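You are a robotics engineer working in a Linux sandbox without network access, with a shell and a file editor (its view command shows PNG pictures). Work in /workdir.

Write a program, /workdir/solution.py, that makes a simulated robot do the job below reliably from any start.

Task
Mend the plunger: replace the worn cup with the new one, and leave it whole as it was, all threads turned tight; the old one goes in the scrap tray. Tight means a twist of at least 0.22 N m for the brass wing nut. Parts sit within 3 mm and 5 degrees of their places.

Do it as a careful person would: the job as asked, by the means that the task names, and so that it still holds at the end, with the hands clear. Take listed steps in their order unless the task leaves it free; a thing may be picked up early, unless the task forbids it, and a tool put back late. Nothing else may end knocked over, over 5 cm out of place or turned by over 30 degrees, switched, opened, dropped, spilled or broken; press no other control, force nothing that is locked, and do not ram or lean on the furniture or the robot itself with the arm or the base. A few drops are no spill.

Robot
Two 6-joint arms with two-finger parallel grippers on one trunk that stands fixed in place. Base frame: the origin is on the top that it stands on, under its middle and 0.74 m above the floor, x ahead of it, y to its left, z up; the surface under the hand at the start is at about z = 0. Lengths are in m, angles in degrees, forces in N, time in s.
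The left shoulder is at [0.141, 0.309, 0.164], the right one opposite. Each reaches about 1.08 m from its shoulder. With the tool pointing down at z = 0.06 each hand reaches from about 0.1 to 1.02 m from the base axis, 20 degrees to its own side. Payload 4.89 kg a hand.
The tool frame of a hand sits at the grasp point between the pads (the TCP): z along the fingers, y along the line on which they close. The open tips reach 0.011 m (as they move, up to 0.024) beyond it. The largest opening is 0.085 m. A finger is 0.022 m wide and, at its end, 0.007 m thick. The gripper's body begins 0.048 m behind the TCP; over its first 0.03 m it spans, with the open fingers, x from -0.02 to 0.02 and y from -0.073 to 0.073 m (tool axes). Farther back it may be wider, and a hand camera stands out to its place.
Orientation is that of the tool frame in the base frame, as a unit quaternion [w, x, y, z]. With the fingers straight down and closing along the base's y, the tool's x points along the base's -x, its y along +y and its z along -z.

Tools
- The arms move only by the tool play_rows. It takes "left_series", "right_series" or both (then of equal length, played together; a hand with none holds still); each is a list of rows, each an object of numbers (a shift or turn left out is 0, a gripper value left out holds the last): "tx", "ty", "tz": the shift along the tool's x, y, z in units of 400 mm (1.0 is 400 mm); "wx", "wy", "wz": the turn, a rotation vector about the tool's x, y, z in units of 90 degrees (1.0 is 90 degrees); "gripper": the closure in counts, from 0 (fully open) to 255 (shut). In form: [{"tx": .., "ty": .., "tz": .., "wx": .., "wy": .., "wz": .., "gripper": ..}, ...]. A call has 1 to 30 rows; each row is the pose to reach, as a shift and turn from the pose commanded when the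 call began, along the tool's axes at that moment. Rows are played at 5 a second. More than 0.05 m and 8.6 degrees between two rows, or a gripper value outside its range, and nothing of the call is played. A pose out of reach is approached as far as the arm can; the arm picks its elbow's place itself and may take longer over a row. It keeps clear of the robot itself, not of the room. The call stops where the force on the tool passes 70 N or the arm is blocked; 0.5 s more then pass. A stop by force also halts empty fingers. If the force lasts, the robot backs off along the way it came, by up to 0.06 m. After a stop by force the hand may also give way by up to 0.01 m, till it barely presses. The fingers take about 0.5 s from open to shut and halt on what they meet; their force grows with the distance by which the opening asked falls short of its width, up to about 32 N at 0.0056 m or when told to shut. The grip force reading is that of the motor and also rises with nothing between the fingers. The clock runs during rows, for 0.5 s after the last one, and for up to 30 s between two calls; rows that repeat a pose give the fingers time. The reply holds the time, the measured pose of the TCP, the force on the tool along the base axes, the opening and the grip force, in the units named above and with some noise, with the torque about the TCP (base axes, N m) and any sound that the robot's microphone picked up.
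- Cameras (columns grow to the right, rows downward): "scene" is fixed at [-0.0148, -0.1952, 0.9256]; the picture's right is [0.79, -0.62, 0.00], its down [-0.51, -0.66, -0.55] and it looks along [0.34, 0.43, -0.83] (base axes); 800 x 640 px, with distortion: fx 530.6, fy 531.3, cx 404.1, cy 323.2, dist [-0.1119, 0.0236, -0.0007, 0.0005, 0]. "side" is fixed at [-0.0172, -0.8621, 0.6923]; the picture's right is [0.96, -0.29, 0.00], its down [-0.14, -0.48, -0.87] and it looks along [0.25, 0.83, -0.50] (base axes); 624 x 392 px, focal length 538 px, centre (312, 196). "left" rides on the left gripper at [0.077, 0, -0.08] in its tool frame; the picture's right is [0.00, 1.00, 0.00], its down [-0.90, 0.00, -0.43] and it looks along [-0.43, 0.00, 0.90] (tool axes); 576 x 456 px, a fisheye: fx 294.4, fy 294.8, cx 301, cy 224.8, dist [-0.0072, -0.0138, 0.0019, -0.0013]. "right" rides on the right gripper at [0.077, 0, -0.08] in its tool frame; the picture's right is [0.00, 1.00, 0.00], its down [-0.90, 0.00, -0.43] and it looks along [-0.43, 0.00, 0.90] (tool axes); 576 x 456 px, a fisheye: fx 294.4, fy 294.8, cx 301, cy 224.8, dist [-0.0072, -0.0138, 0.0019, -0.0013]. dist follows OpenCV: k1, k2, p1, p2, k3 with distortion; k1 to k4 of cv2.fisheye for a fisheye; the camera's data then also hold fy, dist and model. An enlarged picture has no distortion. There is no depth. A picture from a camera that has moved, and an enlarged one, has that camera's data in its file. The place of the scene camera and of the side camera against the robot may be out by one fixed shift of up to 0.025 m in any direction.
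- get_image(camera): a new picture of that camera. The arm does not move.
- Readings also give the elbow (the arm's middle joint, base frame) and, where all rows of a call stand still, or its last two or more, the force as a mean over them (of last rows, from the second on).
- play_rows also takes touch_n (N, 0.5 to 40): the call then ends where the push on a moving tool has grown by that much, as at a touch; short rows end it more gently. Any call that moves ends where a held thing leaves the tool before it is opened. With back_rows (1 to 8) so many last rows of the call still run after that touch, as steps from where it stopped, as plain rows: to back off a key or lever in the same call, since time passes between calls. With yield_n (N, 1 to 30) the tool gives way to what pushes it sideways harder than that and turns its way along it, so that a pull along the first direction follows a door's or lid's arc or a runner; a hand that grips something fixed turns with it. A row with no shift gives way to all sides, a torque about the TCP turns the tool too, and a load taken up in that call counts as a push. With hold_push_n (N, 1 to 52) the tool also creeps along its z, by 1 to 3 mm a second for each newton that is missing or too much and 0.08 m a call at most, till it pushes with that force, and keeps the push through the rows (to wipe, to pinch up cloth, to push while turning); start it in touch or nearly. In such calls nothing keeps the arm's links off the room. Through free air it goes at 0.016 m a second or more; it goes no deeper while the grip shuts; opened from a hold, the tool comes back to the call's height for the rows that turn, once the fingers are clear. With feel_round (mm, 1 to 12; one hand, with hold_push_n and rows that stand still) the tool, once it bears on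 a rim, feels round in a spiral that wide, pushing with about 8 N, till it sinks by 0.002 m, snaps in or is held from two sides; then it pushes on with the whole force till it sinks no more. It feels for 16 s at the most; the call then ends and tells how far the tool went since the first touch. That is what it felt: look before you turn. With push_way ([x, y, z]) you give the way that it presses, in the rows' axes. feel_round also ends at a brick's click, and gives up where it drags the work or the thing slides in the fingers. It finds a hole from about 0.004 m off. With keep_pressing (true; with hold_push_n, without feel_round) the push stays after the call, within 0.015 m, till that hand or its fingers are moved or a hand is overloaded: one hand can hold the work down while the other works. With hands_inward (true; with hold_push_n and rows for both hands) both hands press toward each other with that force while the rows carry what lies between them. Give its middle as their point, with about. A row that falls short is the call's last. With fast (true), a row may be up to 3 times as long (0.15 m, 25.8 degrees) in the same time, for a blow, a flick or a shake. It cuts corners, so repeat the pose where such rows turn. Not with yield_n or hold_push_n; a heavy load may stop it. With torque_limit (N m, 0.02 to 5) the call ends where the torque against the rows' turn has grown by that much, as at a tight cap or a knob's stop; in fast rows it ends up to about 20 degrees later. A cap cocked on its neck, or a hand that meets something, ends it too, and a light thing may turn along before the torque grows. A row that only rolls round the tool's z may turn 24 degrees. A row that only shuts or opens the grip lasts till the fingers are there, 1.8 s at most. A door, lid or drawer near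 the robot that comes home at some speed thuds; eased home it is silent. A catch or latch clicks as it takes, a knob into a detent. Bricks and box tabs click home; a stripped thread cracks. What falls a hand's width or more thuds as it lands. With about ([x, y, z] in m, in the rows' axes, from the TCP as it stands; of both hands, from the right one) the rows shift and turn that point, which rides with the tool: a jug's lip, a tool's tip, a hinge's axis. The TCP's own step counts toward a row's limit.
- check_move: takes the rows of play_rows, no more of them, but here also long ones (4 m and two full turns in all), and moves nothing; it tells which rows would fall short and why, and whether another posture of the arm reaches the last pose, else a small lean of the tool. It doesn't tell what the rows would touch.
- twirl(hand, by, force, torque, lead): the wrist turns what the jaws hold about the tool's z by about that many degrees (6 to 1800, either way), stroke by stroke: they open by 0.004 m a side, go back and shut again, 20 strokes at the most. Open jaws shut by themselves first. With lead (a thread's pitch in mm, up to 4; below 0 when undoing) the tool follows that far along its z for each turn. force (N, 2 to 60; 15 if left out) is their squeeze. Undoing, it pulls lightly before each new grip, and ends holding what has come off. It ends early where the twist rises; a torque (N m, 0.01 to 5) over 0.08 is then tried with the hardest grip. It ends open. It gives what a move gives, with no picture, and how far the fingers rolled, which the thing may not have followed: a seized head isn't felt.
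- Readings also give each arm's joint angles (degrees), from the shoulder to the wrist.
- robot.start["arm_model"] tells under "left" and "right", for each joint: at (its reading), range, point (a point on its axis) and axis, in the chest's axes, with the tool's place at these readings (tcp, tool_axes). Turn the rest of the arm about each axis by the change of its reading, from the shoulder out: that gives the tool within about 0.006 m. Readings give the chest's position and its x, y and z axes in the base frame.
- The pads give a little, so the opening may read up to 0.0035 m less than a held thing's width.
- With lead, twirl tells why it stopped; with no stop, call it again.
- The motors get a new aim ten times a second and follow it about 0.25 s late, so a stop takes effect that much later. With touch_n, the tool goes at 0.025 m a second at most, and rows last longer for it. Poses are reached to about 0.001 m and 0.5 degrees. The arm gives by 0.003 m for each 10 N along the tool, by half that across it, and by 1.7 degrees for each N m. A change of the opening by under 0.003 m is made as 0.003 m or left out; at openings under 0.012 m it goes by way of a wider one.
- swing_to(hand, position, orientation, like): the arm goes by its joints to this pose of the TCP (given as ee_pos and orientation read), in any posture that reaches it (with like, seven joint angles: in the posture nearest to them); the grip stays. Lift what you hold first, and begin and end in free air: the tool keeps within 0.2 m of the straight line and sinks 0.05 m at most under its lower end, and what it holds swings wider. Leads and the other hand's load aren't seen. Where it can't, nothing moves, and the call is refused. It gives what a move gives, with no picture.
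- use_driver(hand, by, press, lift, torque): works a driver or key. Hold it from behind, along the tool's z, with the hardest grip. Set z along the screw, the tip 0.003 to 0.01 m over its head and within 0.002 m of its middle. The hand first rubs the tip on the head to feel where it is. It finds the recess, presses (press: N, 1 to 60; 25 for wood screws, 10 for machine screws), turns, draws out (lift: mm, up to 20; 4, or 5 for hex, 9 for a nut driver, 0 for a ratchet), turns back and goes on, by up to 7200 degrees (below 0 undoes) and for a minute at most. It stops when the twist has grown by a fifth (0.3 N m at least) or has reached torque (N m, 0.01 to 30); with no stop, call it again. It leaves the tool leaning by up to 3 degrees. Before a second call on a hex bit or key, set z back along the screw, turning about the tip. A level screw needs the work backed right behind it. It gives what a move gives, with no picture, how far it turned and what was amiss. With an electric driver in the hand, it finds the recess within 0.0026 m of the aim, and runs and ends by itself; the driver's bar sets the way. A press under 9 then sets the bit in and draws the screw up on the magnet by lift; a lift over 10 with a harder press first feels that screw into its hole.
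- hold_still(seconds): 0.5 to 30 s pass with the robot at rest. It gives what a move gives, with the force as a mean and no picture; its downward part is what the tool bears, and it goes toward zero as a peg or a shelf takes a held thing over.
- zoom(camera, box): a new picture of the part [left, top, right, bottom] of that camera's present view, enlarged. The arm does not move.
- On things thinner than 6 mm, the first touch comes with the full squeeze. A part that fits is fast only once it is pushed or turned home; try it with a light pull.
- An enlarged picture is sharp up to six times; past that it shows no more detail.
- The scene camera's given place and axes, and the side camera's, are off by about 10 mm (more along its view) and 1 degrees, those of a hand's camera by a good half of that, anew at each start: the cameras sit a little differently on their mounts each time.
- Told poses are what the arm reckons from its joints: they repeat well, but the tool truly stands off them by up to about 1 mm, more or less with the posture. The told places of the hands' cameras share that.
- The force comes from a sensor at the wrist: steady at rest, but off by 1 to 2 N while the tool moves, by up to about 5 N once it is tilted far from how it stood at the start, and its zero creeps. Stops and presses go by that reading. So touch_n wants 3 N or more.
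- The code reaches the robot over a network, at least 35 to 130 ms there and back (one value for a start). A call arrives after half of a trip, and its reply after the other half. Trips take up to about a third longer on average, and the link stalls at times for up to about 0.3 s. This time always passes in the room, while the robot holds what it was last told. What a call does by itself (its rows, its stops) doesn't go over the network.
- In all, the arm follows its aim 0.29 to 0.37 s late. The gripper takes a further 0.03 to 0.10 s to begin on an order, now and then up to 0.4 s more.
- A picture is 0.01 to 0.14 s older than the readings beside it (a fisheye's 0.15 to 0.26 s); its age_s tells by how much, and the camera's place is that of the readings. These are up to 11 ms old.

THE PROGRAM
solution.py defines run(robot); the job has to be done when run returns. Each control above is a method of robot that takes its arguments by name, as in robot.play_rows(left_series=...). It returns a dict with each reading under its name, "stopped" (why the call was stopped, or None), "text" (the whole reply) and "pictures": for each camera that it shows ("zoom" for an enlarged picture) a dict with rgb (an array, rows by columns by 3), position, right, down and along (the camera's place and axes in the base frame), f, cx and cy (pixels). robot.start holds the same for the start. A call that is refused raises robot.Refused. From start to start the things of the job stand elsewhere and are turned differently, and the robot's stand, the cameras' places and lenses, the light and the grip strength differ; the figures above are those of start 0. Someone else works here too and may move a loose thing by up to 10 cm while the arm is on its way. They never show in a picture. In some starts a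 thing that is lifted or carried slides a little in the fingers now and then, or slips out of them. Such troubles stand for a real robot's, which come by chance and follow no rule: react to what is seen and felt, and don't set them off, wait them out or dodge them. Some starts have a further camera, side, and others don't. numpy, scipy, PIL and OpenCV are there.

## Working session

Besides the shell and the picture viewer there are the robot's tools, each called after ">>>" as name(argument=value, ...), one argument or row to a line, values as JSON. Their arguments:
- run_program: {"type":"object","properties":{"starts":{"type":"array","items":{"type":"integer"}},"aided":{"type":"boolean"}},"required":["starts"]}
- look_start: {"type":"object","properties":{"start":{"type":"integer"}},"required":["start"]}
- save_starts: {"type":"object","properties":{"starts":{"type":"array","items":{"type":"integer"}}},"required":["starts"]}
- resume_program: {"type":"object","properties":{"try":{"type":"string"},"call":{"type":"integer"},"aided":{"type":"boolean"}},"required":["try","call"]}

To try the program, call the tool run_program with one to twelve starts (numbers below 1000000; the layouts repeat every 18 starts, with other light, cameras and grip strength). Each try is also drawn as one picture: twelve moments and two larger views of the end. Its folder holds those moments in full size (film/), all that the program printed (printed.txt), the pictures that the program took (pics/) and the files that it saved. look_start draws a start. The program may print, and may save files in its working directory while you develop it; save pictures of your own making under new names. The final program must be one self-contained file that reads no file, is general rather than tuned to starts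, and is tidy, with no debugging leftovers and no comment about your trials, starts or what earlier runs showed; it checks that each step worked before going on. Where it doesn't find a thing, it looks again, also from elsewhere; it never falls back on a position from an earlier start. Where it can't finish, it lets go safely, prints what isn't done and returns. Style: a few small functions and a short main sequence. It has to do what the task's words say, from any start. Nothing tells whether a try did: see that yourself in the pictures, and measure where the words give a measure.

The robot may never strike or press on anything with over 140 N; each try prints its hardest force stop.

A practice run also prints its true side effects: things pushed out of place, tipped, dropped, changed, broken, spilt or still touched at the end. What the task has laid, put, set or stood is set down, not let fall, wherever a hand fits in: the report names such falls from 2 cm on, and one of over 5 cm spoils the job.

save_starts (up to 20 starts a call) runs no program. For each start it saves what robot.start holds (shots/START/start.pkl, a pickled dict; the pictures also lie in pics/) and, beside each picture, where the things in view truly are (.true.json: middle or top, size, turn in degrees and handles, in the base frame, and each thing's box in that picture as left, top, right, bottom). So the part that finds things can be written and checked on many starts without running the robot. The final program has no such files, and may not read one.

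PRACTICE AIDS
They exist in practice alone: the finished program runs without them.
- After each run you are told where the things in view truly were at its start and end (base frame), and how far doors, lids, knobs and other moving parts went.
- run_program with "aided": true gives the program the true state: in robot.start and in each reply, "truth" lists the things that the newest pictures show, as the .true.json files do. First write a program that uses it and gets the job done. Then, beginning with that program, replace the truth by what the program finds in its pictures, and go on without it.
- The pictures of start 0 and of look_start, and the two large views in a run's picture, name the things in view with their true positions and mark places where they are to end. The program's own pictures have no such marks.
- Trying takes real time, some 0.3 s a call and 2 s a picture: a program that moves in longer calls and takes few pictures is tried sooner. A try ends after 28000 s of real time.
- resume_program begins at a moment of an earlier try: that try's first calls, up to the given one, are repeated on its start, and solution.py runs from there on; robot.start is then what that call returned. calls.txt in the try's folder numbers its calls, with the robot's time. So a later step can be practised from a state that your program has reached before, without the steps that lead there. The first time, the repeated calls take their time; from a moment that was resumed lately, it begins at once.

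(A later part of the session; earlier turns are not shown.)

View /tmp/a.png

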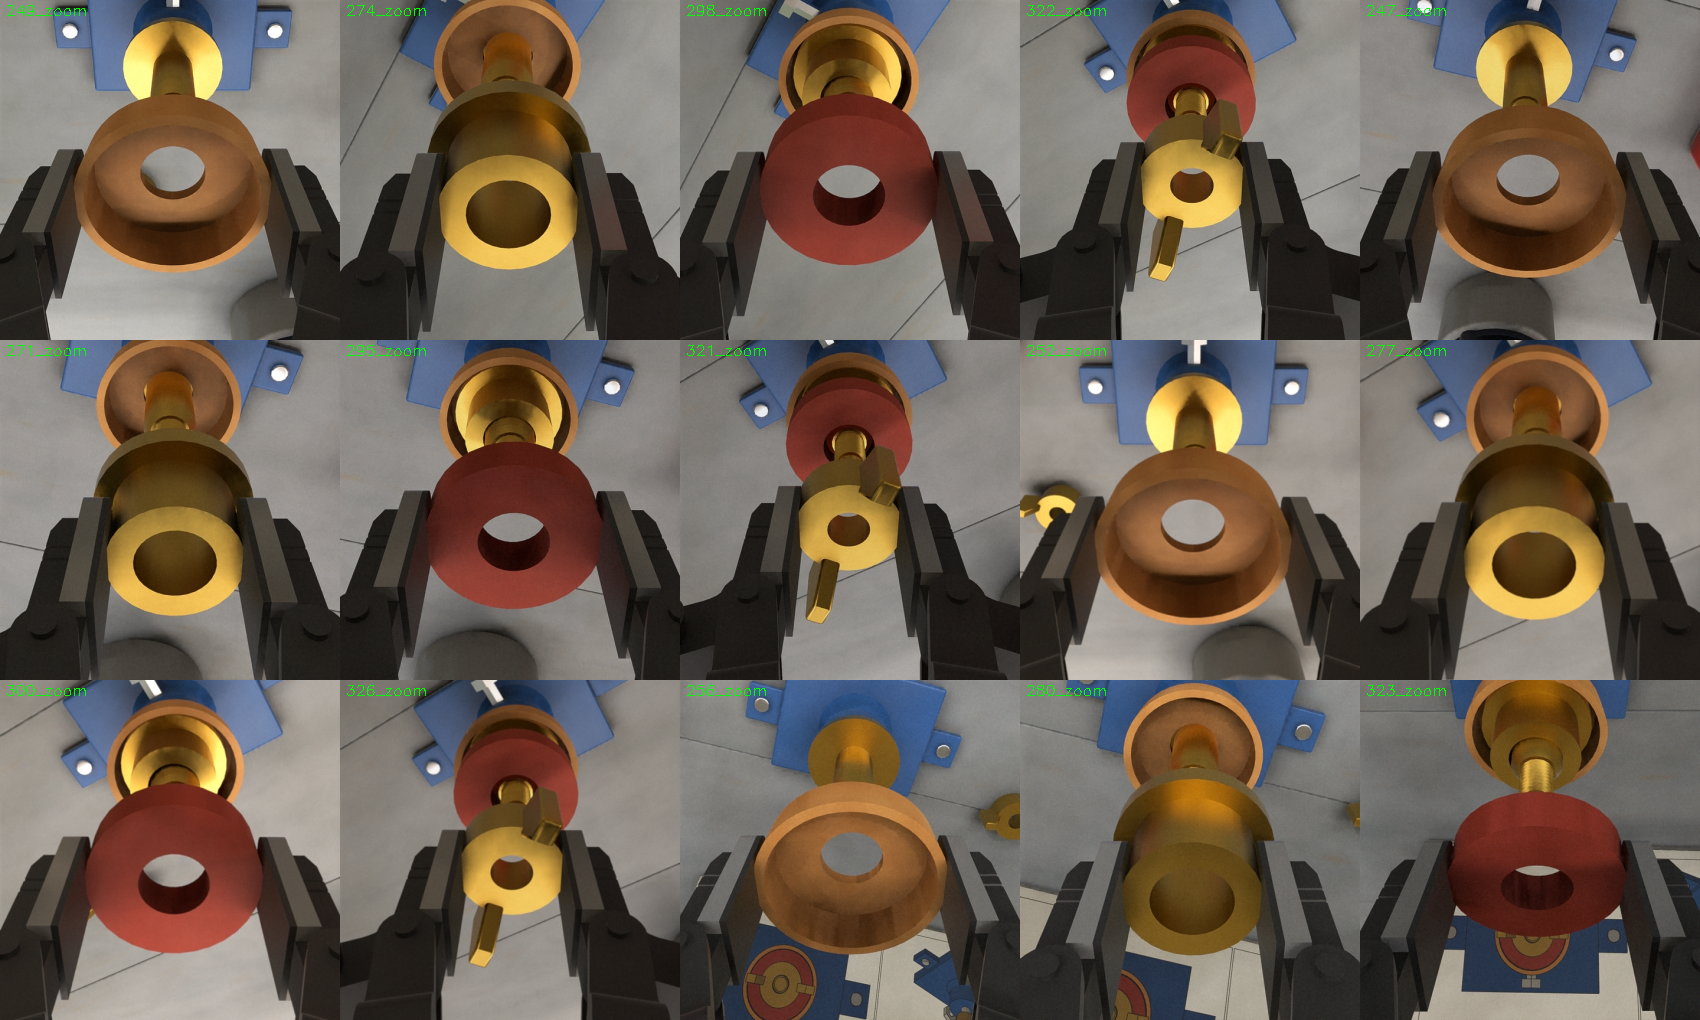

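```bash
cd /workdir && sed -n 1,340p dev/core.py
```

```text
"""Mend the pump plunger: take it apart, scrap the worn cup and build it up with the new one.

The right arm does the work and looks with its hand camera; the left arm is parked aside.
Lengths are in m, angles in degrees. A pose is (x, y, z, yaw, lean): the TCP, the heading of
the tool's x and the lean about its y. A part's foot is the middle of its underside.
"""
from collections import namedtuple
from itertools import combinations, product

import cv2
import numpy as np
from scipy.optimize import least_squares, minimize
from scipy.spatial import cKDTree
from scipy.spatial.transform import Rotation

# edges: circles seen from above, as (radius, height over the foot); width: between the jaws;
# shut: the opening asked to hold it; tips: the fingertips over the foot; seat: its foot on the stem.
Part = namedtuple("Part", "name colour edges radius height width shut tips seat")
CUP_EDGES = ((0.0285, 0.017), (0.01025, 0.004), (0.02545, 0.017))
WORN_CUP = Part("worn cup", "dark", CUP_EDGES, 0.0285, 0.017, 0.057, 0.050, 0.0022, 0.066)
NEW_CUP = WORN_CUP._replace(name="new cup", colour="tan")
FOLLOWER = Part("follower", "brass", ((0.017, 0.028), (0.01025, 0.028), (0.0225, 0.0065)),
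                0.0225, 0.028, 0.034, 0.0, 0.014, 0.070)
RING = Part("valve ring", "red", ((0.025, 0.012), (0.01025, 0.012)),
            0.025, 0.012, 0.050, 0.045, 0.0017, 0.098)
NUT = Part("wing nut", "brass", ((0.016, 0.014), (0.0065, 0.014)),
           0.027, 0.026, 0.030, 0.0, 0.003, 0.110)
MARK = NUT._replace(edges=NUT.edges + ((0.0052, 0.014), (0.025, 0.0)))  # with stem end and ring

STEM_TOP, PITCH, TIGHT = 0.124, 0.00175, 0.32
WING_ASKEW = 22.5  # the jaws meet flats of the nut's hub at this angle to its wings
TRAY_SIZE, TRAY_RIM, TRAY_FLOOR = np.array([0.11, 0.15]), 0.03, 0.004
LEAFLET_WIDTH, LEAFLET_HEIGHT, LEAFLET_SLOPE = 0.42, 0.265, np.tan(np.radians(30))
HUES = {"red": (-20, 14), "tan": (14, 32), "brass": (32, 62), "blue": (195, 245)}

TRAVEL = 0.2  # at this height the hand and its load pass over the plunger
YAWS, LEANS = np.arange(105, 376, 15), (0, 15, 30, -15)
LOOKOUTS = np.array([(0.19, -0.04, 0.36, 180, 0), (0.19, 0.08, 0.36, 180, 0),
                     (0.19, 0.20, 0.36, 180, 0), (0.16, 0.18, 0.33, 330, 0),
                     (0.22, -0.08, 0.33, 330, 0), (0.34, -0.05, 0.38, 220, 0)])
UP = np.array([0.0, 0.0, 1.0])


class Setback(Exception):
    """A step went wrong and may be tried again."""


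class Unfinished(Exception):
    """The job cannot be brought to its end."""


# ---------------------------------------------------------------- moving

def tool_axes(yaw, lean):
    return Rotation.from_euler("ZXY", [yaw, 180, lean], degrees=True).as_matrix()


def between(start, goal, step, turn):
    """Evenly spaced poses from start to goal, at most step and turn apart."""
    change = goal - start
    count = int(np.ceil(max(np.linalg.norm(change[:3]) / step, np.hypot(*change[3:]) / turn, 1)))
    return [start + change * (k + 1) / count for k in range(count)]


def grip_pose(part, foot, yaw, lean):
    """The pose whose fingertips close on the part."""
    reach = np.interp(part.width, [0.032, 0.050, 0.057], [0.0234, 0.0208, 0.0193])
    tips = foot + UP * (part.tips + 0.011 * abs(np.sin(np.radians(lean))))
    return np.array([*(tips - reach * tool_axes(yaw, lean)[:, 2]), yaw, lean])


def clearance(pose, gap, obstacles):
    """The least distance from points to the hand, taken as boxes: tips, fingers, body, camera."""
    low = np.array([[-0.011, 0, -0.015], [-0.014, 0, -0.04], [-0.02, 0, -0.08],
                    [-0.04, 0, -0.25], [0.03, 0, -0.115]])
    high = np.array([[0.011, gap / 2 + 0.008, 0.022], [0.014, gap / 2 + 0.022, -0.008],
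                     [0.02, 0.073, -0.035], [0.04, 0.06, -0.075], [0.105, 0.025, -0.06]])
    points = (obstacles - pose[:3]) @ tool_axes(*pose[3:])
    points[:, 1] = np.abs(points[:, 1])
    return np.linalg.norm(points[:, None] - np.clip(points[:, None], low, high), axis=2).min()


class Arm:
    """An arm with its last readings and the pose that it was last told."""

    def __init__(self, robot, side):
        self.robot, self.side = robot, side
        self.base = np.array(robot.start["arm_model"][side]["point"][0][:2])
        self.pose = np.array([0, 0, 0, 180, 0.0])
        self.held = None
        self.note(robot.start, halted=True)

    def note(self, reply, halted):
        self.position, self.force, self.torque, self.joints, self.gap, turn = (
            np.array(reply[f"{self.side}_{key}"]) for key in
            ("ee_pos", "ft_force", "ft_torque", "joint angles", "gripper_width", "orientation"))
        self.axes = Rotation.from_quat(np.roll(turn, -1)).as_matrix()
        if halted:
            yaw = np.degrees(np.arctan2(self.axes[0, 1], -self.axes[1, 1]))
            yaw += 360 * round((self.pose[3] - yaw) / 360)
            self.pose = np.array([*self.position, yaw, self.pose[4]])
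            self.told_axes = self.axes

    def rows(self, poses):
        rows = []
        for pose in poses:
            shift = (pose[:3] - self.pose[:3]) @ self.told_axes / 0.4
            turn = Rotation.from_matrix(self.told_axes.T @ tool_axes(*pose[3:])).as_rotvec()
            rows.append(dict(zip(("tx", "ty", "tz", "wx", "wy", "wz"),
                                 [*shift.tolist(), *(turn / (np.pi / 2)).tolist()])))
        return rows

    def play(self, rows, goal, **options):
        """Play rows that end at goal. Returns whether they were cut short."""
        reply = self.robot.play_rows(**{f"{self.side}_series": rows}, **options)
        halted = bool(reply["stopped"]) or "out of reach" in reply["text"]
        self.pose = (self.pose + goal) / 2 if halted else goal
        self.told_axes = tool_axes(*goal[3:])
        self.note(reply, halted)
        if halted:
            self.pose[4] = round(np.degrees(np.arcsin(self.axes[2, 0])) / 5) * 5
        if self.held and (self.gap < self.held.shut + 0.001 or "left the tool" in reply["text"]):
            part, self.held = self.held, None
            raise Setback(f"the {part.name} slipped out of the fingers")
        return halted

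    def move(self, goal):
        """Go straight through free air and come to rest."""
        poses = between(self.pose, np.array(goal, float), 0.045, 8)
        poses += poses[-1:] * 2
        for first in range(0, len(poses), 20):
            stretch = poses[first:first + 20]
            if self.play(self.rows(stretch), stretch[-1]):
                raise Setback("the arm was held up on its way")

    def shift(self, by):
        self.move(self.pose + [*by, 0, 0])

    def rise(self, z=TRAVEL):
        if self.pose[2] < z - 0.001:
            self.shift(UP * (z - self.pose[2]))

    def feel(self, by, touch=4):
        """Go slowly by that shift. Returns whether a touch ended the move."""
        poses = between(self.pose, self.pose + [*by, 0, 0], 0.005, 8)
        return any(self.play(self.rows(poses[k:k + 30]), poses[k:k + 30][-1], touch_n=touch)
                   for k in range(0, len(poses), 30))

    def roll(self, by, lead=0.0, rate=22.5, **options):
        """Turn an upright tool about its z, rising by lead in a turn. Returns whether it was stopped."""
        count = int(np.ceil(abs(by) / rate))
        rise = lead * by / 360
        rows = [dict(wz=-by * k / count / 90, tz=-rise * k / count / 0.4) for k in range(1, count + 1)]
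        return self.play(rows, self.pose + [0, 0, rise, by, 0], **options)

    def grip(self, gap):
        row = dict(self.rows([self.pose])[0], gripper=float(np.clip(255 * (1 - gap / 0.085), 0, 255)))
        return self.play([row], self.pose)

    def release(self, gap):
        self.held = None
        self.grip(gap)

    def route(self, goal):
        """Corners of the way to goal: up, across and down, turning at the end with more room."""
        level = max(TRAVEL, self.pose[2], goal[2])
        start, end = np.array([self.pose, goal], float)
        start[2] = end[2] = level
        room = [min(np.linalg.norm(p[:2]), np.linalg.norm(p[:2] - self.base * [1, -1]))
                for p in (start, end)]
        corner = [*start[:3], *end[3:]] if room[0] >= room[1] else [*end[:3], *start[3:]]
        return [start, np.array(corner), end, np.array(goal, float)]

    def reaches(self, goal):
        corners = [self.pose] + self.route(goal)
        poses = [p for a, b in zip(corners, corners[1:]) for p in between(a, b, 0.5, 45)]
        reply = self.robot.check_move(**{f"{self.side}_series": self.rows(poses)})
        return "every row is in reach" in reply["text"]

    def travel(self, goal):
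        for corner in self.route(goal):
            change = corner - self.pose
            if abs(change[3]) > 20 and corner[4] == self.pose[4] == 0:
                self.roll(change[3])
            if np.abs(change).max() > 0.0005:
                self.move(corner)


def park_left_arm(robot):
    """Swing the left arm round its base, out of the right arm's way."""
    arm = Arm(robot, "left")
    arm.rise(0.45)
    out = arm.pose[:2] - arm.base
    heading = np.degrees(np.arctan2(out[1], out[0]))
    swing = np.linspace([heading, np.linalg.norm(out)], [115, 0.42], 29)[1:]
    poses = [np.array([*(arm.base + r * tool_axes(a, 0)[:2, 0]), arm.pose[2],
                       arm.pose[3] + a - heading, 0]) for a, r in swing]
    arm.play(arm.rows(poses), poses[-1])


# ---------------------------------------------------------------- seeing

Blob = namedtuple("Blob", "middle area points")


class View:
    """A picture and its camera. mount is the camera's true shift and turn from its told place."""

    def __init__(self, picture, mount):
        told = np.column_stack([picture[key] for key in ("right", "down", "along")])
        self.picture = picture
        self.axes = told @ Rotation.from_rotvec(mount[3:]).as_matrix()
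        self.place = picture["position"] + told @ mount[:3]
        self.focal = np.array([picture["f"], picture.get("fy", picture["f"])])
        self.centre = np.array([picture["cx"], picture["cy"]])
        self.fisheye = [*picture["dist"][::-1], 1] if picture.get("model") == "fisheye" else None

    def pixels(self, points):
        seen = (points - self.place) @ self.axes
        scale = 1 / seen[..., 2:]
        if self.fisheye:
            off = np.linalg.norm(seen[..., :2], axis=-1, keepdims=True) + 1e-9
            angle = np.arctan2(off, seen[..., 2:])
            scale = angle * np.polyval(self.fisheye, angle ** 2) / off
        return seen[..., :2] * scale * self.focal + self.centre

    def rays(self, pixels):
        """Directions in which pixels of the fisheye look."""
        flat = (np.array(pixels) - self.centre) / self.focal
        angle = off = np.linalg.norm(flat, axis=1, keepdims=True) + 1e-9
        for _ in range(6):
            angle = off / np.polyval(self.fisheye, angle ** 2)
        return np.hstack([flat / off * np.sin(angle), np.cos(angle)]) @ self.axes.T

    def mask(self, colour, grey):
        """Pixels of a colour, with the light's cast (the table's grey) taken out."""
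        rgb = (cv2.GaussianBlur(np.float32(self.picture["rgb"]), (0, 0), 0.8) + 8) / grey
        hue, saturation, value = cv2.split(cv2.cvtColor(np.float32(rgb), cv2.COLOR_RGB2HSV))
        if colour == "dark":
            return np.float32((value < 0.6) & (saturation < 0.4))
        low, high = HUES[colour]
        return np.float32(((hue - low) % 360 < high - low) & (saturation > 0.35))

    def blobs(self, colour, grey, z):
        """Patches of a colour, as they would lie over the table at height z."""
        cell = 0.002
        x, y = np.mgrid[-0.16:0.6:cell, -0.4:0.5:cell]
        plane = np.dstack([x, y, np.full_like(x, z)])
        found = np.uint8(sample(self.mask(colour, grey), self.pixels(plane))[..., 0] > 0.5)
        found = cv2.morphologyEx(found, cv2.MORPH_OPEN, np.ones((3, 3), np.uint8))
        count, labels = cv2.connectedComponents(found)
        patches = (plane[labels == k] for k in range(1, count))
        return [Blob(p.mean(0), len(p) * cell ** 2, p) for p in patches if len(p) > 40]


def sample(image, pixels):
    values = cv2.remap(image, np.float32(pixels), None, cv2.INTER_LINEAR)
    return values.reshape(*pixels.shape[:2], -1)


def circle(radius, height, count=48):
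    angles = np.linspace(0, 2 * np.pi, count, endpoint=False)
    return np.column_stack([radius * np.cos(angles), radius * np.sin(angles), [height] * count])


def table_grey(picture):
    rgb = picture["rgb"].reshape(-1, 3) + 8.0
    return np.median(rgb[rgb.min(1) > 70], axis=0)


def edge_meter(view, part, blur):
    """Gives a function that tells, for feet of the part, how clearly each of its edge points shows."""
    smooth = cv2.GaussianBlur(np.log(np.float32(view.picture["rgb"]) + 30), (0, 0), blur)
    slopes = np.array([cv2.Sobel(smooth, -1, 1, 0), cv2.Sobel(smooth, -1, 0, 1)])
    slopes /= 2.5 * np.median(np.sqrt((slopes ** 2).sum((0, 3))))
    points = np.vstack([circle(*edge) for edge in part.edges])
    onward = points + 0.01 * np.cross(UP, points)

    def meter(feet):
        pixels = view.pixels(feet[:, None] + points)
        way = view.pixels(feet[:, None] + onward) - pixels
        way /= np.linalg.norm(way, axis=2, keepdims=True)
        du, dv = sample(slopes[0], pixels), sample(slopes[1], pixels)
        across = ((du * way[..., 1:] - dv * way[..., :1]) ** 2).sum(2)
        along = ((du * way[..., :1] + dv * way[..., 1:]) ** 2).sum(2)
        return np.log((1 + across) / (1 + 4 * along))
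    return meter


def fit_edges(view, part, guess, reach, depth):
    """The foot of the upright part within reach and depth of guess, or None if its edges don't show."""
    ray = (guess - view.place) / (guess - view.place)[2]
    sideways, deeper = np.arange(-reach, reach, 0.0008), np.arange(-depth, depth + 1e-6, 0.003)
    feet = np.array([guess + (x, y, 0) + d * ray for x, y, d in product(sideways, sideways, deeper)])
    rough, fine = edge_meter(view, part, 2.5), edge_meter(view, part, 1.3)
    scores = np.concatenate([rough(some).mean(1) for some in np.array_split(feet, 20)])
    foot = feet[scores.argmax()]
    simplex = foot + np.vstack([np.zeros(3), 0.0005 * np.eye(3)])
    foot = minimize(lambda f: -fine(f[None]).mean(), foot, method="Nelder-Mead",
                    options=dict(initial_simplex=simplex, xatol=1e-5, fatol=1e-3)).x
    shown = (fine(foot[None]) > 1).reshape(len(part.edges), -1).mean(1)
    return foot if shown.min() > 0.3 and shown.mean() > 0.55 else None


def wing_heading(view, grey, foot):
    """The direction of the nut's wings."""
    wings = np.hstack([circle(side * r, h, 180)[:, None] for side in (1, -1)
                       for r, h in ((0.019, 0.017), (0.021, 0.019), (0.023, 0.021), (0.025, 0.024))])
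    brass = sample(view.mask("brass", grey), view.pixels(foot + wings)).mean((1, 2))
    best = np.flatnonzero(brass > brass.max() - 0.15)
    return np.angle(np.exp(1j * np.radians(4 * best)).sum(), deg=True) / 2


def solve_mount(sights):
    """The camera's mount and the nut's foot, from sights (picture, foot in the camera's axes)."""
    def misfit(unknown):
        errors = [unknown[:3] / 0.008, unknown[3:6] / 0.01]
        for picture, seen in sights:
            view = View(picture, unknown[:6])
            error = ([*unknown[6:], NUT.seat] - view.place) @ view.axes - seen
            errors.append((error - 0.7 * seen * (error @ seen) / (seen @ seen)) / 0.0002)
        return np.concatenate(errors)
    found = least_squares(misfit, np.zeros(8), x_scale=0.01, loss="soft_l1").x
    return found[:6], np.array([*found[6:], NUT.seat])


def raised_points(views):
    """Points above the table, triangulated from features that two views share."""
    sift = cv2.SIFT_create(contrastThreshold=0.02)
    seen = [(view, *sift.detectAndCompute(np.ascontiguousarray(view.picture["rgb"]), None))
            for view in views]
    points = [np.zeros((0, 3))]
    for (a, keys_a, marks_a), (b, keys_b, marks_b) in combinations(seen, 2):
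        pairs = [m for m, n in cv2.BFMatcher().knnMatch(marks_a, marks_b, k=2)
                 if m.distance < 0.8 * n.distance]
        rays_a = a.rays([keys_a[m.queryIdx].pt for m in pairs])
        rays_b = b.rays([keys_b[m.trainIdx].pt for m in pairs])
        across, apart = np.cross(rays_a, rays_b), b.place - a.place
        sine = np.linalg.norm(across, axis=1) + 1e-9
        far = (np.cross(apart, rays_b) * across).sum(1) / sine ** 2
```

```bash
cd /workdir && sed -n 340,760p dev/core.py
```

```text
        far = (np.cross(apart, rays_b) * across).sum(1) / sine ** 2
        good = (sine > 0.1) & (np.abs(across @ apart) / sine < 0.004)
        points.append((a.place + rays_a * far[:, None])[good])
    points = np.vstack(points)
    return points[(points[:, 2] > 0.015) & (points[:, 2] < LEAFLET_HEIGHT)]


def find_leaflet(views):
    """Points all over the leaflet's sloping face; none if it isn't seen."""
    points, best = raised_points(views), (20, None, None, None)
    for heading in range(-80, 81):
        back, side = tool_axes(heading, 0).T[:2]
        lower_edge = points @ back - points[:, 2] * LEAFLET_SLOPE
        for on in np.abs(lower_edge - lower_edge[::5, None]) < 0.005:
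            if on.sum() > best[0]:
                best = on.sum(), heading, lower_edge[on].mean(), points[on] @ side
    _, heading, edge, spread = best
    if heading is None:
        return np.zeros((0, 3))
    back, side = tool_axes(heading, 0).T[:2]
    first, last = np.percentile(spread, [2, 98])
    ends = min(first, last - LEAFLET_WIDTH), max(last, first + LEAFLET_WIDTH)
    return np.array([(edge + z * LEAFLET_SLOPE) * back + s * side + z * UP
                     for s in np.arange(*ends, 0.01) for z in np.arange(0, LEAFLET_HEIGHT, 0.01)])


class Eye:
    """The hand camera of an arm."""

    def __init__(self, arm):
        self.arm, self.mount = arm, np.zeros(6)
        self.first = arm.robot.start["pictures"][arm.side], arm.position, arm.axes
        self.grey = table_grey(self.first[0])

    def wide(self):
        picture = self.arm.robot.get_image(camera=self.arm.side)["pictures"][self.arm.side]
        self.grey = table_grey(picture)
        return View(picture, self.mount)

    def close(self, middle, radius):
        """An enlarged picture of what lies within radius of a point; None if that is out of view."""
        picture, position, axes = self.first
        around = (middle + circle(radius, 0) - self.arm.position) @ self.arm.axes
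        pixels = View(picture, self.mount).pixels(position + around @ axes.T)
        size = picture["rgb"].shape[1::-1]
        box = np.clip([pixels.min(0), pixels.max(0)], 0, size).astype(int)
        if (box[1] - box[0] < 0.6 * np.ptp(pixels, axis=0)).any():
            return None
        reply = self.arm.robot.zoom(camera=self.arm.side, box=box.ravel().tolist())
        return View(reply["pictures"]["zoom"], self.mount)

    def locate(self, part, guess, reach=0.012, depth=0.012):
        """Look closely at the part; its foot, or None. The picture is kept as self.view."""
        self.view = self.close(guess + UP * part.height / 2, part.radius + reach + 0.008)
        return None if self.view is None else fit_edges(self.view, part, guess, reach, depth)


# ---------------------------------------------------------------- what stands where

class Bench:
    """What has been seen of the things on the table."""

    def __init__(self, arm):
        self.arm, self.eye = arm, Eye(arm)
        self.stem = self.tray = None
        self.leaflet = self.stand = self.tray_rim = np.zeros((0, 3))
        self.lying = {}

    def lookouts(self):
        """Wide views, from one place after the other."""
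        for pose in LOOKOUTS:
            if self.arm.reaches(pose):
                self.arm.travel(pose)
                yield self.eye.wide()

    def patches(self, view, colour, z, least, most):
        """Blobs of a fitting area that aren't drawings on the leaflet."""
        drawn = cKDTree(self.leaflet)
        blobs = [b for b in view.blobs(colour, self.eye.grey, z) if least < b.area < most]
        return [b for b in blobs if drawn.query(np.linspace(view.place, view.place + (
            b.middle - view.place) * view.place[2] / (view.place[2] - z), 100))[0].min() > 0.009]

    def survey(self):
        """Find the leaflet and the plunger, calibrate the camera on it, then find tray and new cup."""
        views, nuts = [], []
        for view in self.lookouts():
            views.append(view)
            if len(views) >= 3:
                self.leaflet = find_leaflet(views)
                nuts = [nut for seen in views[::-1] for nut in self.plungers(seen)]
                if nuts and len(self.leaflet):
                    break
        if not nuts:
            raise Setback("the plunger is not to be seen")
        self.calibrate(np.array([*np.median(nuts, axis=0)[:2], NUT.seat]))
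        views = [View(view.picture, self.eye.mount) for view in views]
        self.leaflet = find_leaflet(views)
        blue = np.vstack([b.points for view in views for b in view.blobs("blue", self.eye.grey, 0.012)])
        self.stand = blue[np.linalg.norm((blue - self.stem)[:, :2], axis=1) < 0.08][::10]
        any(self.note_tray(view) for view in views)
        self.find(NEW_CUP)

    def plungers(self, view):
        """Middles of brass nuts that stand over a blue stand."""
        blue = view.mask("blue", self.eye.grey)
        return [b.middle for b in self.patches(view, "brass", STEM_TOP, 0.0005, 0.002)
                if sample(blue, view.pixels((b.middle * [1, 1, 0] + circle(0.035, 0.012))[None])).mean() > 0.25]

    def calibrate(self, foot):
        """Look at the nut from all round and from two heights, to learn the camera's mount."""
        sights = []
        for z, yaw in ((0.22, 180), (0.22, 270), (0.22, 360), (0.16, 360), (0.16, 250), (0.16, 140)):
            self.arm.move([*foot[:2], z, *self.arm.pose[3:]]) if sights else None
            self.arm.travel([*foot[:2], z, yaw, 0]) if not sights else self.arm.roll(yaw - self.arm.pose[3] or 0.01)
            self.arm.move([*foot[:2], z, yaw, 0])
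            seen = self.eye.locate(MARK, foot, *((0.018, 0.027) if len(sights) < 2 else (0.005, 0.006)))
            if seen is not None:
                view = self.eye.view
                sights.append((view.picture, (seen - view.place) @ view.axes))
                self.eye.mount, foot = solve_mount(sights)
        if len(sights) < 4:
            raise Setback("the wing nut cannot be made out")
        self.stem = foot * [1, 1, 0]

    def note_tray(self, view):
        """Take the tray's place from a view that shows it whole."""
        for blob in self.patches(view, "red", TRAY_RIM * 0.8, 0.008, 0.025):
            box = cv2.minAreaRect(np.float32(blob.points[:, :2]))
            if np.abs(np.sort(box[1]) - TRAY_SIZE).max() < 0.015:
                corners = np.column_stack([cv2.boxPoints(box), [TRAY_RIM] * 4])
                self.tray = np.array([*box[0], TRAY_FLOOR])
                self.tray_rim = np.linspace(corners, np.roll(corners, 1, axis=0), 16).reshape(-1, 3)
                return True
        return False

    def find_tray(self):
        if self.tray is not None:
            over = self.tray - 0.07 * tool_axes(self.arm.pose[3], 0)[:, 0]
            pose = [*over[:2], TRAVEL + 0.02, *self.arm.pose[3:]]
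            if self.arm.reaches(pose):
                self.arm.travel(pose)
                if self.note_tray(self.eye.wide()):
                    return
        if not any(self.note_tray(view) for view in self.lookouts()):
            raise Setback("the scrap tray is not to be seen")

    def in_tray(self, foot):
        rim = cv2.convexHull(np.float32(self.tray_rim[:, :2]))
        return cv2.pointPolygonTest(rim, foot[:2].tolist(), True) > 0.02

    def is_on_stem(self, foot):
        return np.linalg.norm((foot - self.stem)[:2]) < 0.006 and foot[2] > 0.05

    def on_stem(self, part):
        """The part's foot if it is the top one on the stem, else None."""
        if np.linalg.norm(self.arm.pose[:2] - self.stem[:2]) > 0.03 or self.arm.pose[2] > TRAVEL + 0.03:
            self.approach([np.array([*self.stem[:2], TRAVEL, yaw, 0]) for yaw in YAWS], 0.085)
        self.arm.rise()
        foot = self.eye.locate(part, self.stem + UP * (part.seat + 0.006), 0.006, 0.012)
        return foot if foot is not None and self.is_on_stem(foot) else None

    def spot_part(self, view, part):
        """The foot of the part among the blobs of a view, or None."""
        others = [foot for other, foot in self.lying.items() if other != part]
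        feet = [b.middle * [1, 1, 0] for b in self.patches(view, part.colour, part.height / 2, 0.0005, 0.005)]
        last = self.lying.get(part, self.stem)
        feet.sort(key=lambda f: np.linalg.norm(f - last) + any(np.linalg.norm(f - o) < 0.02 for o in others))
        for guess in feet[:4]:
            foot = self.eye.locate(part, guess + UP * 0.003)
            if foot is not None:
                self.lying[part] = foot
                return foot
        return None

    def find(self, part):
        """The part's foot: on the stem, on the table as seen from here, or as seen from elsewhere."""
        foot = None if part in self.lying or part is NEW_CUP else self.on_stem(part)
        if foot is None:
            self.arm.rise()
            foot = self.spot_part(self.eye.wide(), part)
        if foot is None and part in self.lying:
            over = [np.array([*self.lying[part][:2], TRAVEL, yaw, 0]) for yaw in YAWS[::3]]
            pose = next((p for p in self.ranked(over, 0.085) if self.arm.reaches(p)), None)
            if pose is not None:
                self.arm.travel(pose)
                foot = self.spot_part(self.eye.wide(), part)
        if foot is None:
            found = (self.spot_part(view, part) for view in self.lookouts())
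            foot = next((f for f in found if f is not None), None)
        if foot is None:
            self.lying.pop(part, None)
            raise Setback(f"the {part.name} is not to be seen")
        return foot

    def obstacles(self, but=None, plunger=True):
        things = [self.leaflet, self.stand, self.tray_rim]
        things += [foot + circle(part.radius, part.height, 16)
                   for part, foot in self.lying.items() if part != but]
        if plunger:
            things += [self.stem + circle(0.029, z, 16) for z in np.arange(0.03, 0.14, 0.015)]
        return np.vstack(things)

    def ranked(self, poses, gap, but=None, plunger=True):
        """Those poses that have room, the roomy, upright and near ones first."""
        obstacles = self.obstacles(but, plunger)
        rooms = [clearance(pose, gap, obstacles) for pose in poses]
        costs = [0.0005 * abs(pose[4]) + 0.00002 * abs(pose[3] - self.arm.pose[3]) - min(room, 0.02)
                 for pose, room in zip(poses, rooms)]
        return [poses[k] for k in np.argsort(costs) if rooms[k] > 0.002]

    def approach(self, poses, gap, but=None, plunger=True):
        """Travel to above the best of some poses that the arm reaches, and return that pose."""
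        for pose in self.ranked(poses, gap, but, plunger):
            if self.arm.reaches(pose):
                self.arm.travel([*pose[:2], max(TRAVEL, pose[2]), *pose[3:]])
                return pose
        raise Setback("the hand has no room or reach there")

    def free_spots(self, part):
        """Places on the table near the plunger, those with most room round them first."""
        spots = self.stem + np.vstack([circle(r, 0, 24) for r in (0.11, 0.135, 0.16, 0.185, 0.21)])
        robot = [circle(0.1, 0), [*self.arm.base * [1, -1], 0] + circle(0.13, 0)]
        things = np.vstack([self.obstacles(part), *robot])
        room = cKDTree(things[:, :2]).query(spots[:, :2])[0]
        room[(np.linalg.norm(spots, axis=1) < 0.1) | (np.linalg.norm(spots[:, :2] - self.arm.base * [1, -1], axis=1) < 0.13)] = 0
        if self.tray is not None:
            room[np.linalg.norm(spots - self.tray, axis=1) < 0.09] = 0
        order = np.argsort(0.15 * np.linalg.norm(spots - self.stem, axis=1) - np.minimum(room, 0.07))
        return spots[order[:3]]


# ---------------------------------------------------------------- handling parts

def open_gap(part):
    return 0.07 if part is NUT else min(0.085, part.width + 0.026)


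def grasp(bench, part, foot, turns=None):
    """Go down round the part, look once more, and shut the fingers on it."""
    arm, eye = bench.arm, bench.eye
    on_stem = bench.is_on_stem(foot)
    if turns is None:
        yaws = nut_yaws(bench, foot) if part is NUT else YAWS
        turns = product(yaws, LEANS[:1] if on_stem else LEANS)
    arm.grip(open_gap(part))
    poses = [grip_pose(part, foot, *turn) for turn in turns]
    pose = bench.approach(poses, open_gap(part), part, not on_stem)
    arm.move(pose + [0, 0, 0.045, 0, 0])
    for stage in ("above", "round"):
        foot = eye.locate(part, foot, 0.012, 0.006)
        if foot is None:
            raise Setback(f"the {part.name} is not where it was")
        if arm.feel(grip_pose(part, foot, *pose[3:])[:3] - arm.position):
            raise Setback(f"a finger met something at the {part.name}")
    bench.lying.pop(part, None)
    close_on(arm, part)
    arm.load = (foot - arm.position) @ arm.axes


def close_on(arm, part):
    if arm.grip(part.shut) or not max(part.width - 0.006, part.shut + 0.001) < arm.gap < part.width + 0.003:
        raise Setback(f"the fingers did not close on the {part.name}")
    arm.held = part


def nut_yaws(bench, foot):
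    """Yaws at which the jaws meet flats of the nut, from the last close picture."""
    wings = wing_heading(bench.eye.view, bench.eye.grey, foot)
    yaws = [wings + askew + half for askew in (WING_ASKEW, -WING_ASKEW) for half in (0, 180, 360)]
    return [yaw for yaw in yaws if YAWS[0] - 10 < yaw < YAWS[-1] + 10]


def take(bench, part):
    """Get the part into the hand, at travel height."""
    arm = bench.arm
    if arm.held is not part:
        foot = bench.find(part)
        grasp(bench, part, foot)
        if bench.is_on_stem(foot) and arm.feel(UP * (STEM_TOP + 0.004 - foot[2]), 15):
            arm.held = None
            raise Setback(f"the {part.name} sticks on the stem")
    arm.rise()


def carrying(arm, foot, yaw):
    """The pose at that yaw that puts the held part's foot at a place."""
    return np.array([*(foot - tool_axes(yaw, arm.pose[4]) @ arm.load), yaw, arm.pose[4]])


def set_down(bench, spots):
    """Set the held part down on one of the spots, let go and rise."""
    arm, part = bench.arm, bench.arm.held
    gap = min(0.085, part.width + 0.016)
    pose = bench.approach([carrying(arm, spot, yaw) for spot in spots for yaw in YAWS], gap)
    arm.move(pose + [0, 0, 0.04, 0, 0])
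    if not arm.feel(UP * -0.046, 3) or arm.position[2] > pose[2] + 0.012:
        raise Setback(f"the {part.name} found no table under it")
    bench.lying[part] = np.array([*(arm.position + arm.axes @ arm.load)[:2], spots[0][2]])
    arm.release(gap)
    arm.rise(0.1)
    bench.eye.locate(part, bench.lying[part])


def hold_over_stem(bench, yaws):
    """Bring the held part over the stem, going by how it is seen to sit in the fingers."""
    arm, part = bench.arm, bench.arm.held
    bench.approach([carrying(arm, bench.stem + UP * part.seat, yaw) for yaw in yaws], open_gap(part), plunger=False)
    arm.move(carrying(arm, bench.stem + UP * (STEM_TOP + 0.02), arm.pose[3]))
    foot = bench.eye.locate(part, arm.position + arm.axes @ arm.load, 0.012, 0.012)
    if foot is None:
        set_down(bench, bench.free_spots(part))
        raise Setback(f"the {part.name} sat askew in the fingers")
    arm.load = (foot - arm.position) @ arm.axes
    arm.shift(bench.stem + UP * (STEM_TOP + 0.008) - foot)


def held_height(arm):
    return (arm.position + arm.axes @ arm.load)[2]


# ---------------------------------------------------------------- the thread

def grasp_nut(bench, way):
    """Grip the nut on the stem, with room in the wrist for half a turn (way 1 undoes, -1 tightens)."""
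    foot = bench.on_stem(NUT)
    if foot is None:
        raise Setback("the wing nut is not on the stem")
    ideal = bench.arm.pose[3] + bench.arm.joints[6] - 90 * way
    wings = wing_heading(bench.eye.view, bench.eye.grey, foot)
    yaws = [ideal + (wings + askew - ideal + 90) % 180 - 90 for askew in (WING_ASKEW, -WING_ASKEW)]
    grasp(bench, NUT, foot, [(min(yaws, key=lambda yaw: abs(yaw - ideal)), 0)])
    bench.arm.held = None


def regrip(arm, way):
    arm.grip(open_gap(NUT))
    arm.roll(-180 * way)
    close_on(arm, NUT)
    arm.held = None


def thread_holds(arm):
    """Pull lightly on the nut."""
    before = arm.force[2]
    arm.shift(UP * 0.003)
    holds = arm.force[2] < before - 4
    if holds:
        arm.shift(UP * -0.003)
    return holds


def unscrew(bench):
    """Undo the nut by half turns; ends holding it."""
    arm = bench.arm
    grasp_nut(bench, 1)
    for _ in range(20):
        if arm.roll(180, PITCH):
            raise Setback("the wing nut does not turn")
        if held_height(arm) > STEM_TOP - 0.005 and not thread_holds(arm):
            arm.held = NUT
            return
        regrip(arm, 1)
    raise Setback("the wing nut does not come off")


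def start_thread(bench):
    """Set the nut on the stem and give it a first half turn."""
    arm = bench.arm
    take(bench, NUT)
    if arm.pose[4]:
        set_down(bench, bench.free_spots(NUT))
        take(bench, NUT)
    hold_over_stem(bench, [330])
    if arm.feel(UP * -0.012, 3) and held_height(arm) > STEM_TOP + 0.003:
        raise Setback("the wing nut missed the stem")
    arm.shift(UP * -0.0015)
    arm.roll(-180, 2 * PITCH, 12, torque_limit=0.15)
    if not thread_holds(arm):
        raise Setback("the thread did not take")
    arm.release(open_gap(NUT))


def run_down(bench):
    """Turn the nut down by half turns until it bears."""
    arm = bench.arm
    grasp_nut(bench, -1)
    for _ in range(20):
        near = held_height(arm) < NUT.seat + 0.002
        if arm.roll(-180, PITCH, 6 if near else 22.5, torque_limit=0.15):
            arm.grip(open_gap(NUT))
            return
        regrip(arm, -1)
    raise Setback("the wing nut does not come to bear")


def tighten(bench):
    """Turn the nut on in small steps until its twist is well past what counts as tight."""
    arm = bench.arm
    grasp_nut(bench, -1)
    if held_height(arm) > NUT.seat + 0.0025:
        raise Setback("the wing nut jams before it is down")
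    arm.grip(open_gap(NUT))
    zero = arm.torque[2]
    arm.grip(0)
    for _ in range(90):
        twist = arm.torque[2] - zero
        if twist > TIGHT:
            arm.grip(open_gap(NUT))
            return
        arm.roll(-0.5 if twist > 0.24 else -1.5)
    raise Setback("the wing nut does not get tight")


# ---------------------------------------------------------------- the job

def lay_aside(bench, part):
    if part is NUT and bench.arm.held is not NUT and NUT not in bench.lying and bench.on_stem(NUT) is not None:
        unscrew(bench)
    take(bench, part)
    set_down(bench, bench.free_spots(part))
```

```bash
cd /workdir && cat dev/dbg.py dev/mk.sh dev/lg.sh dev/fits.py; ls runs dev
```

```text
# ======== debug wrapper
import sys as _sys, time as _time, traceback as _tb
np.set_printoptions(precision=4, suppress=True, linewidth=250)
_LOG=open('log.txt','w'); _S={'truth':{}, 'n':0, 'clock':0}
def _log(*a):
    print(*a,file=_LOG); _LOG.flush()
_print=print
def print(*a,**k):
    if 'file' not in k: _log('##',*a); a=(f"[{_S['clock']:.0f}]",*a)
    _print(*a,**k)
_NAMES={'wing nut':'brass wing nut','follower':'brass follower','valve ring':'red valve ring'}
def _truth(name):
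    t=_S['truth'].get(_NAMES.get(name,name))
    return t
def _where():
    f=_sys._getframe(2); out=[]
    while f is not None:
        n=f.f_code.co_name
        if n in('persist','_run','run'): break
        if not n.startswith(('<','_')) and n not in('play',): out.append(n)
        f=f.f_back
    return '/'.join(out[::-1])
class _Robot:
    def __init__(s,r): s._r=r; s.start=r.start; s.Refused=r.Refused
    def __getattr__(s,name):
        f=getattr(s._r,name)
        def call(**k):
            r=f(**k); _S['n']+=1
            if 'clock' in r: _S['clock']=r['clock']
            if 'truth' in r and name in('zoom','get_image'): _S['truth']={t['name']:t for t in r['truth']}
            if name=='check_move':
                if 'every row' not in r['text']: _log('   check:',r['text'][:150])
            elif name in('zoom','get_image'):
                _log(f"  #{_S['n']} {name} {_where()} {k.get('box','')}")
            elif 'right_ee_pos' in r:
                q=r['right_orientation']; R=Rotation.from_quat([*q[1:],q[0]]).as_matrix()
                extra=[l for l in r['text'].split('\n') if not l.startswith(('left_','right_','clock','chest','right joints','left joints','head pan','stops so far','truth'))]
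                _log(f"#{_S['n']} [{r['clock']:.1f}] {_where()} p={r['right_ee_pos']} yaw={np.degrees(np.arctan2(R[0,1],-R[1,1]))%360:.1f} lean={np.degrees(np.arcsin(R[2,0])):.1f} F={r['right_ft_force']} Tz={r['right_ft_torque'][2]} w={r['right_gripper_width']} {' | '.join(e[:110] for e in extra)}")
            return r
        return call
_fit=fit_edges
def fit_edges(view,part,guess,reach,depth,**k):
    foot=_fit(view,part,guess,reach,depth,**k); t=_truth(part.name); s=f"   FIT {part.name} guess={guess} -> {foot}"
    if foot is not None:
        s+=f" shown={(edge_meter(view,part,1.3)(foot[None,:3])>1).reshape(len(part.edges),-1).mean(1).round(2)}"
    if t:
        tf=np.array([*t['centre'][:2],t['foot_top_z'][0]])
        s+=f" TRUE {tf} tilt={t['tilt']} yaw={t['yaw']}"
        if foot is not None: s+=f" err={((foot[:3]-tf)*1000).round(1)}"
    _log(s); return foot
_wh=wing_heading
def wing_heading(*a):
    w=_wh(*a); t=_truth('wing nut'); _log(f"   WINGS {w:.1f} true {t and t['yaw']}"); return w
_fl=find_leaflet
def find_leaflet(views):
    t0=_time.process_time(); p=_fl(views); _log('   LEAFLET',len(p),p[0] if len(p) else '',p[-27] if len(p) else '',_truth('leaflet'),round(_time.process_time()-t0,1)); return p
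_sm=solve_mount
def solve_mount(s):
    m,f=_sm(s); _log('   MOUNT',m,f); return m,f
_run=run
def run(robot):
    try: _run(_Robot(robot))
    except Exception:
        _log(_tb.format_exc()); _print(_tb.format_exc()[-700:])
cd /workdir; cat dev/core.py dev/dbg.py $@ > solution.py; python3 -m py_compile solution.py && echo built
# usage: lg.sh dir t0 t1
awk -v a=$2 -v b=$3 '{ if (match($0,/^#[0-9]+ \[[0-9.]+\]/)) { s=$2; gsub(/[\[\]]/,"",s); t=s+0 } if (t>=a && t<=b) print }' $1/log.txt | grep -v "^  #" | sed -E 's/stopped in row ([0-9]+) \(right hand\):/STOP\1/; s/; the commanded.*//; s/, /,/g; s/ lean=-?0\.[0-9]//; s/^(#[0-9]+ \[[0-9.]+\]) ([a-z_]+\/)*([a-z_]+\/[a-z_]+) /\1 \3 /' | cut -c1-${4:-170}
import re,sys,glob,numpy as np,collections
np.set_printoptions(precision=2,suppress=True,linewidth=200)
def arr(s): return np.array([float(x) for x in s.split()])
def fits(d):
    out=[]; mount=np.zeros(6); pics=sorted(glob.glob(d+'/pics/*zoom.png')); k=-1
    for l in open(d+'/log.txt'):
        m=re.match(r'  #(\d+) zoom (\S+)',l)
        if m: k+=1; where=m[2]
        m=re.match(r'   MOUNT \[(.*?)\] \[(.*?)\]',l)
        if m: mount=arr(m[1]); stem=arr(m[2])
        m=re.match(r'   FIT (.*) guess=\[(.*?)\] -> (None|\[(.*?)\])( shown=\[(.*?)\])?( TRUE \[(.*?)\] tilt=(\S+))?',l)
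        if m: out.append(dict(d=d,pic=pics[k] if k<len(pics) else None,where=where,part=m[1],guess=arr(m[2]),foot=m[4] and arr(m[4]),shown=m[6] and arr(m[6]),true=m[8] and arr(m[8]),tilt=m[9] and float(m[9]),mount=mount))
    return out
def kind(f):
    w=f['where']
    if 'calibrate' in w: return 'cal'
    if 'hold_over' in w: return 'hand'
    return ('stem' if f['guess'][2]>0.05 else 'table')+('-far' if 'spot_part' in w else '')
if __name__=='__main__':
    G=collections.defaultdict(list)
    for d in sys.argv[1:]:
        for f in fits(d):
            if f['foot'] is None: print('NONE',d,f['pic'] and f['pic'][-12:],f['where'][-40:],f['part'],f['guess'],f['true'],f['tilt'])
            elif f['true'] is not None: G[f['part'],kind(f)].append(np.r_[(f['foot'][:3]-f['true'])*1000,f['shown'].min(),f['shown'].mean()])
    for k in sorted(G):
        a=np.array(G[k]); print(k,len(a),'mean',a.mean(0)[:3],'maxabs',np.abs(a).max(0)[:3],'minshown',a.min(0)[3:])
dev:
core.py
dbg.py
fits.py
lg.sh
mk.sh
mont.py
mot.py
mounts.pkl
pp.sh
t1.py
t2.py
t3.py
t4.py
t5.py
vis.py

runs:
002_start8
003_start4
004_start8
005_start8
006_start8
007_start19
007_start21
007_start23
007_start24
007_start27
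007_start29
007_start31
007_start32
007_start34
007_start35
007_start40
007_start54
008_start40
009_start4
010_start100
010_start101
010_start102
010_start103
010_start104
010_start105
```

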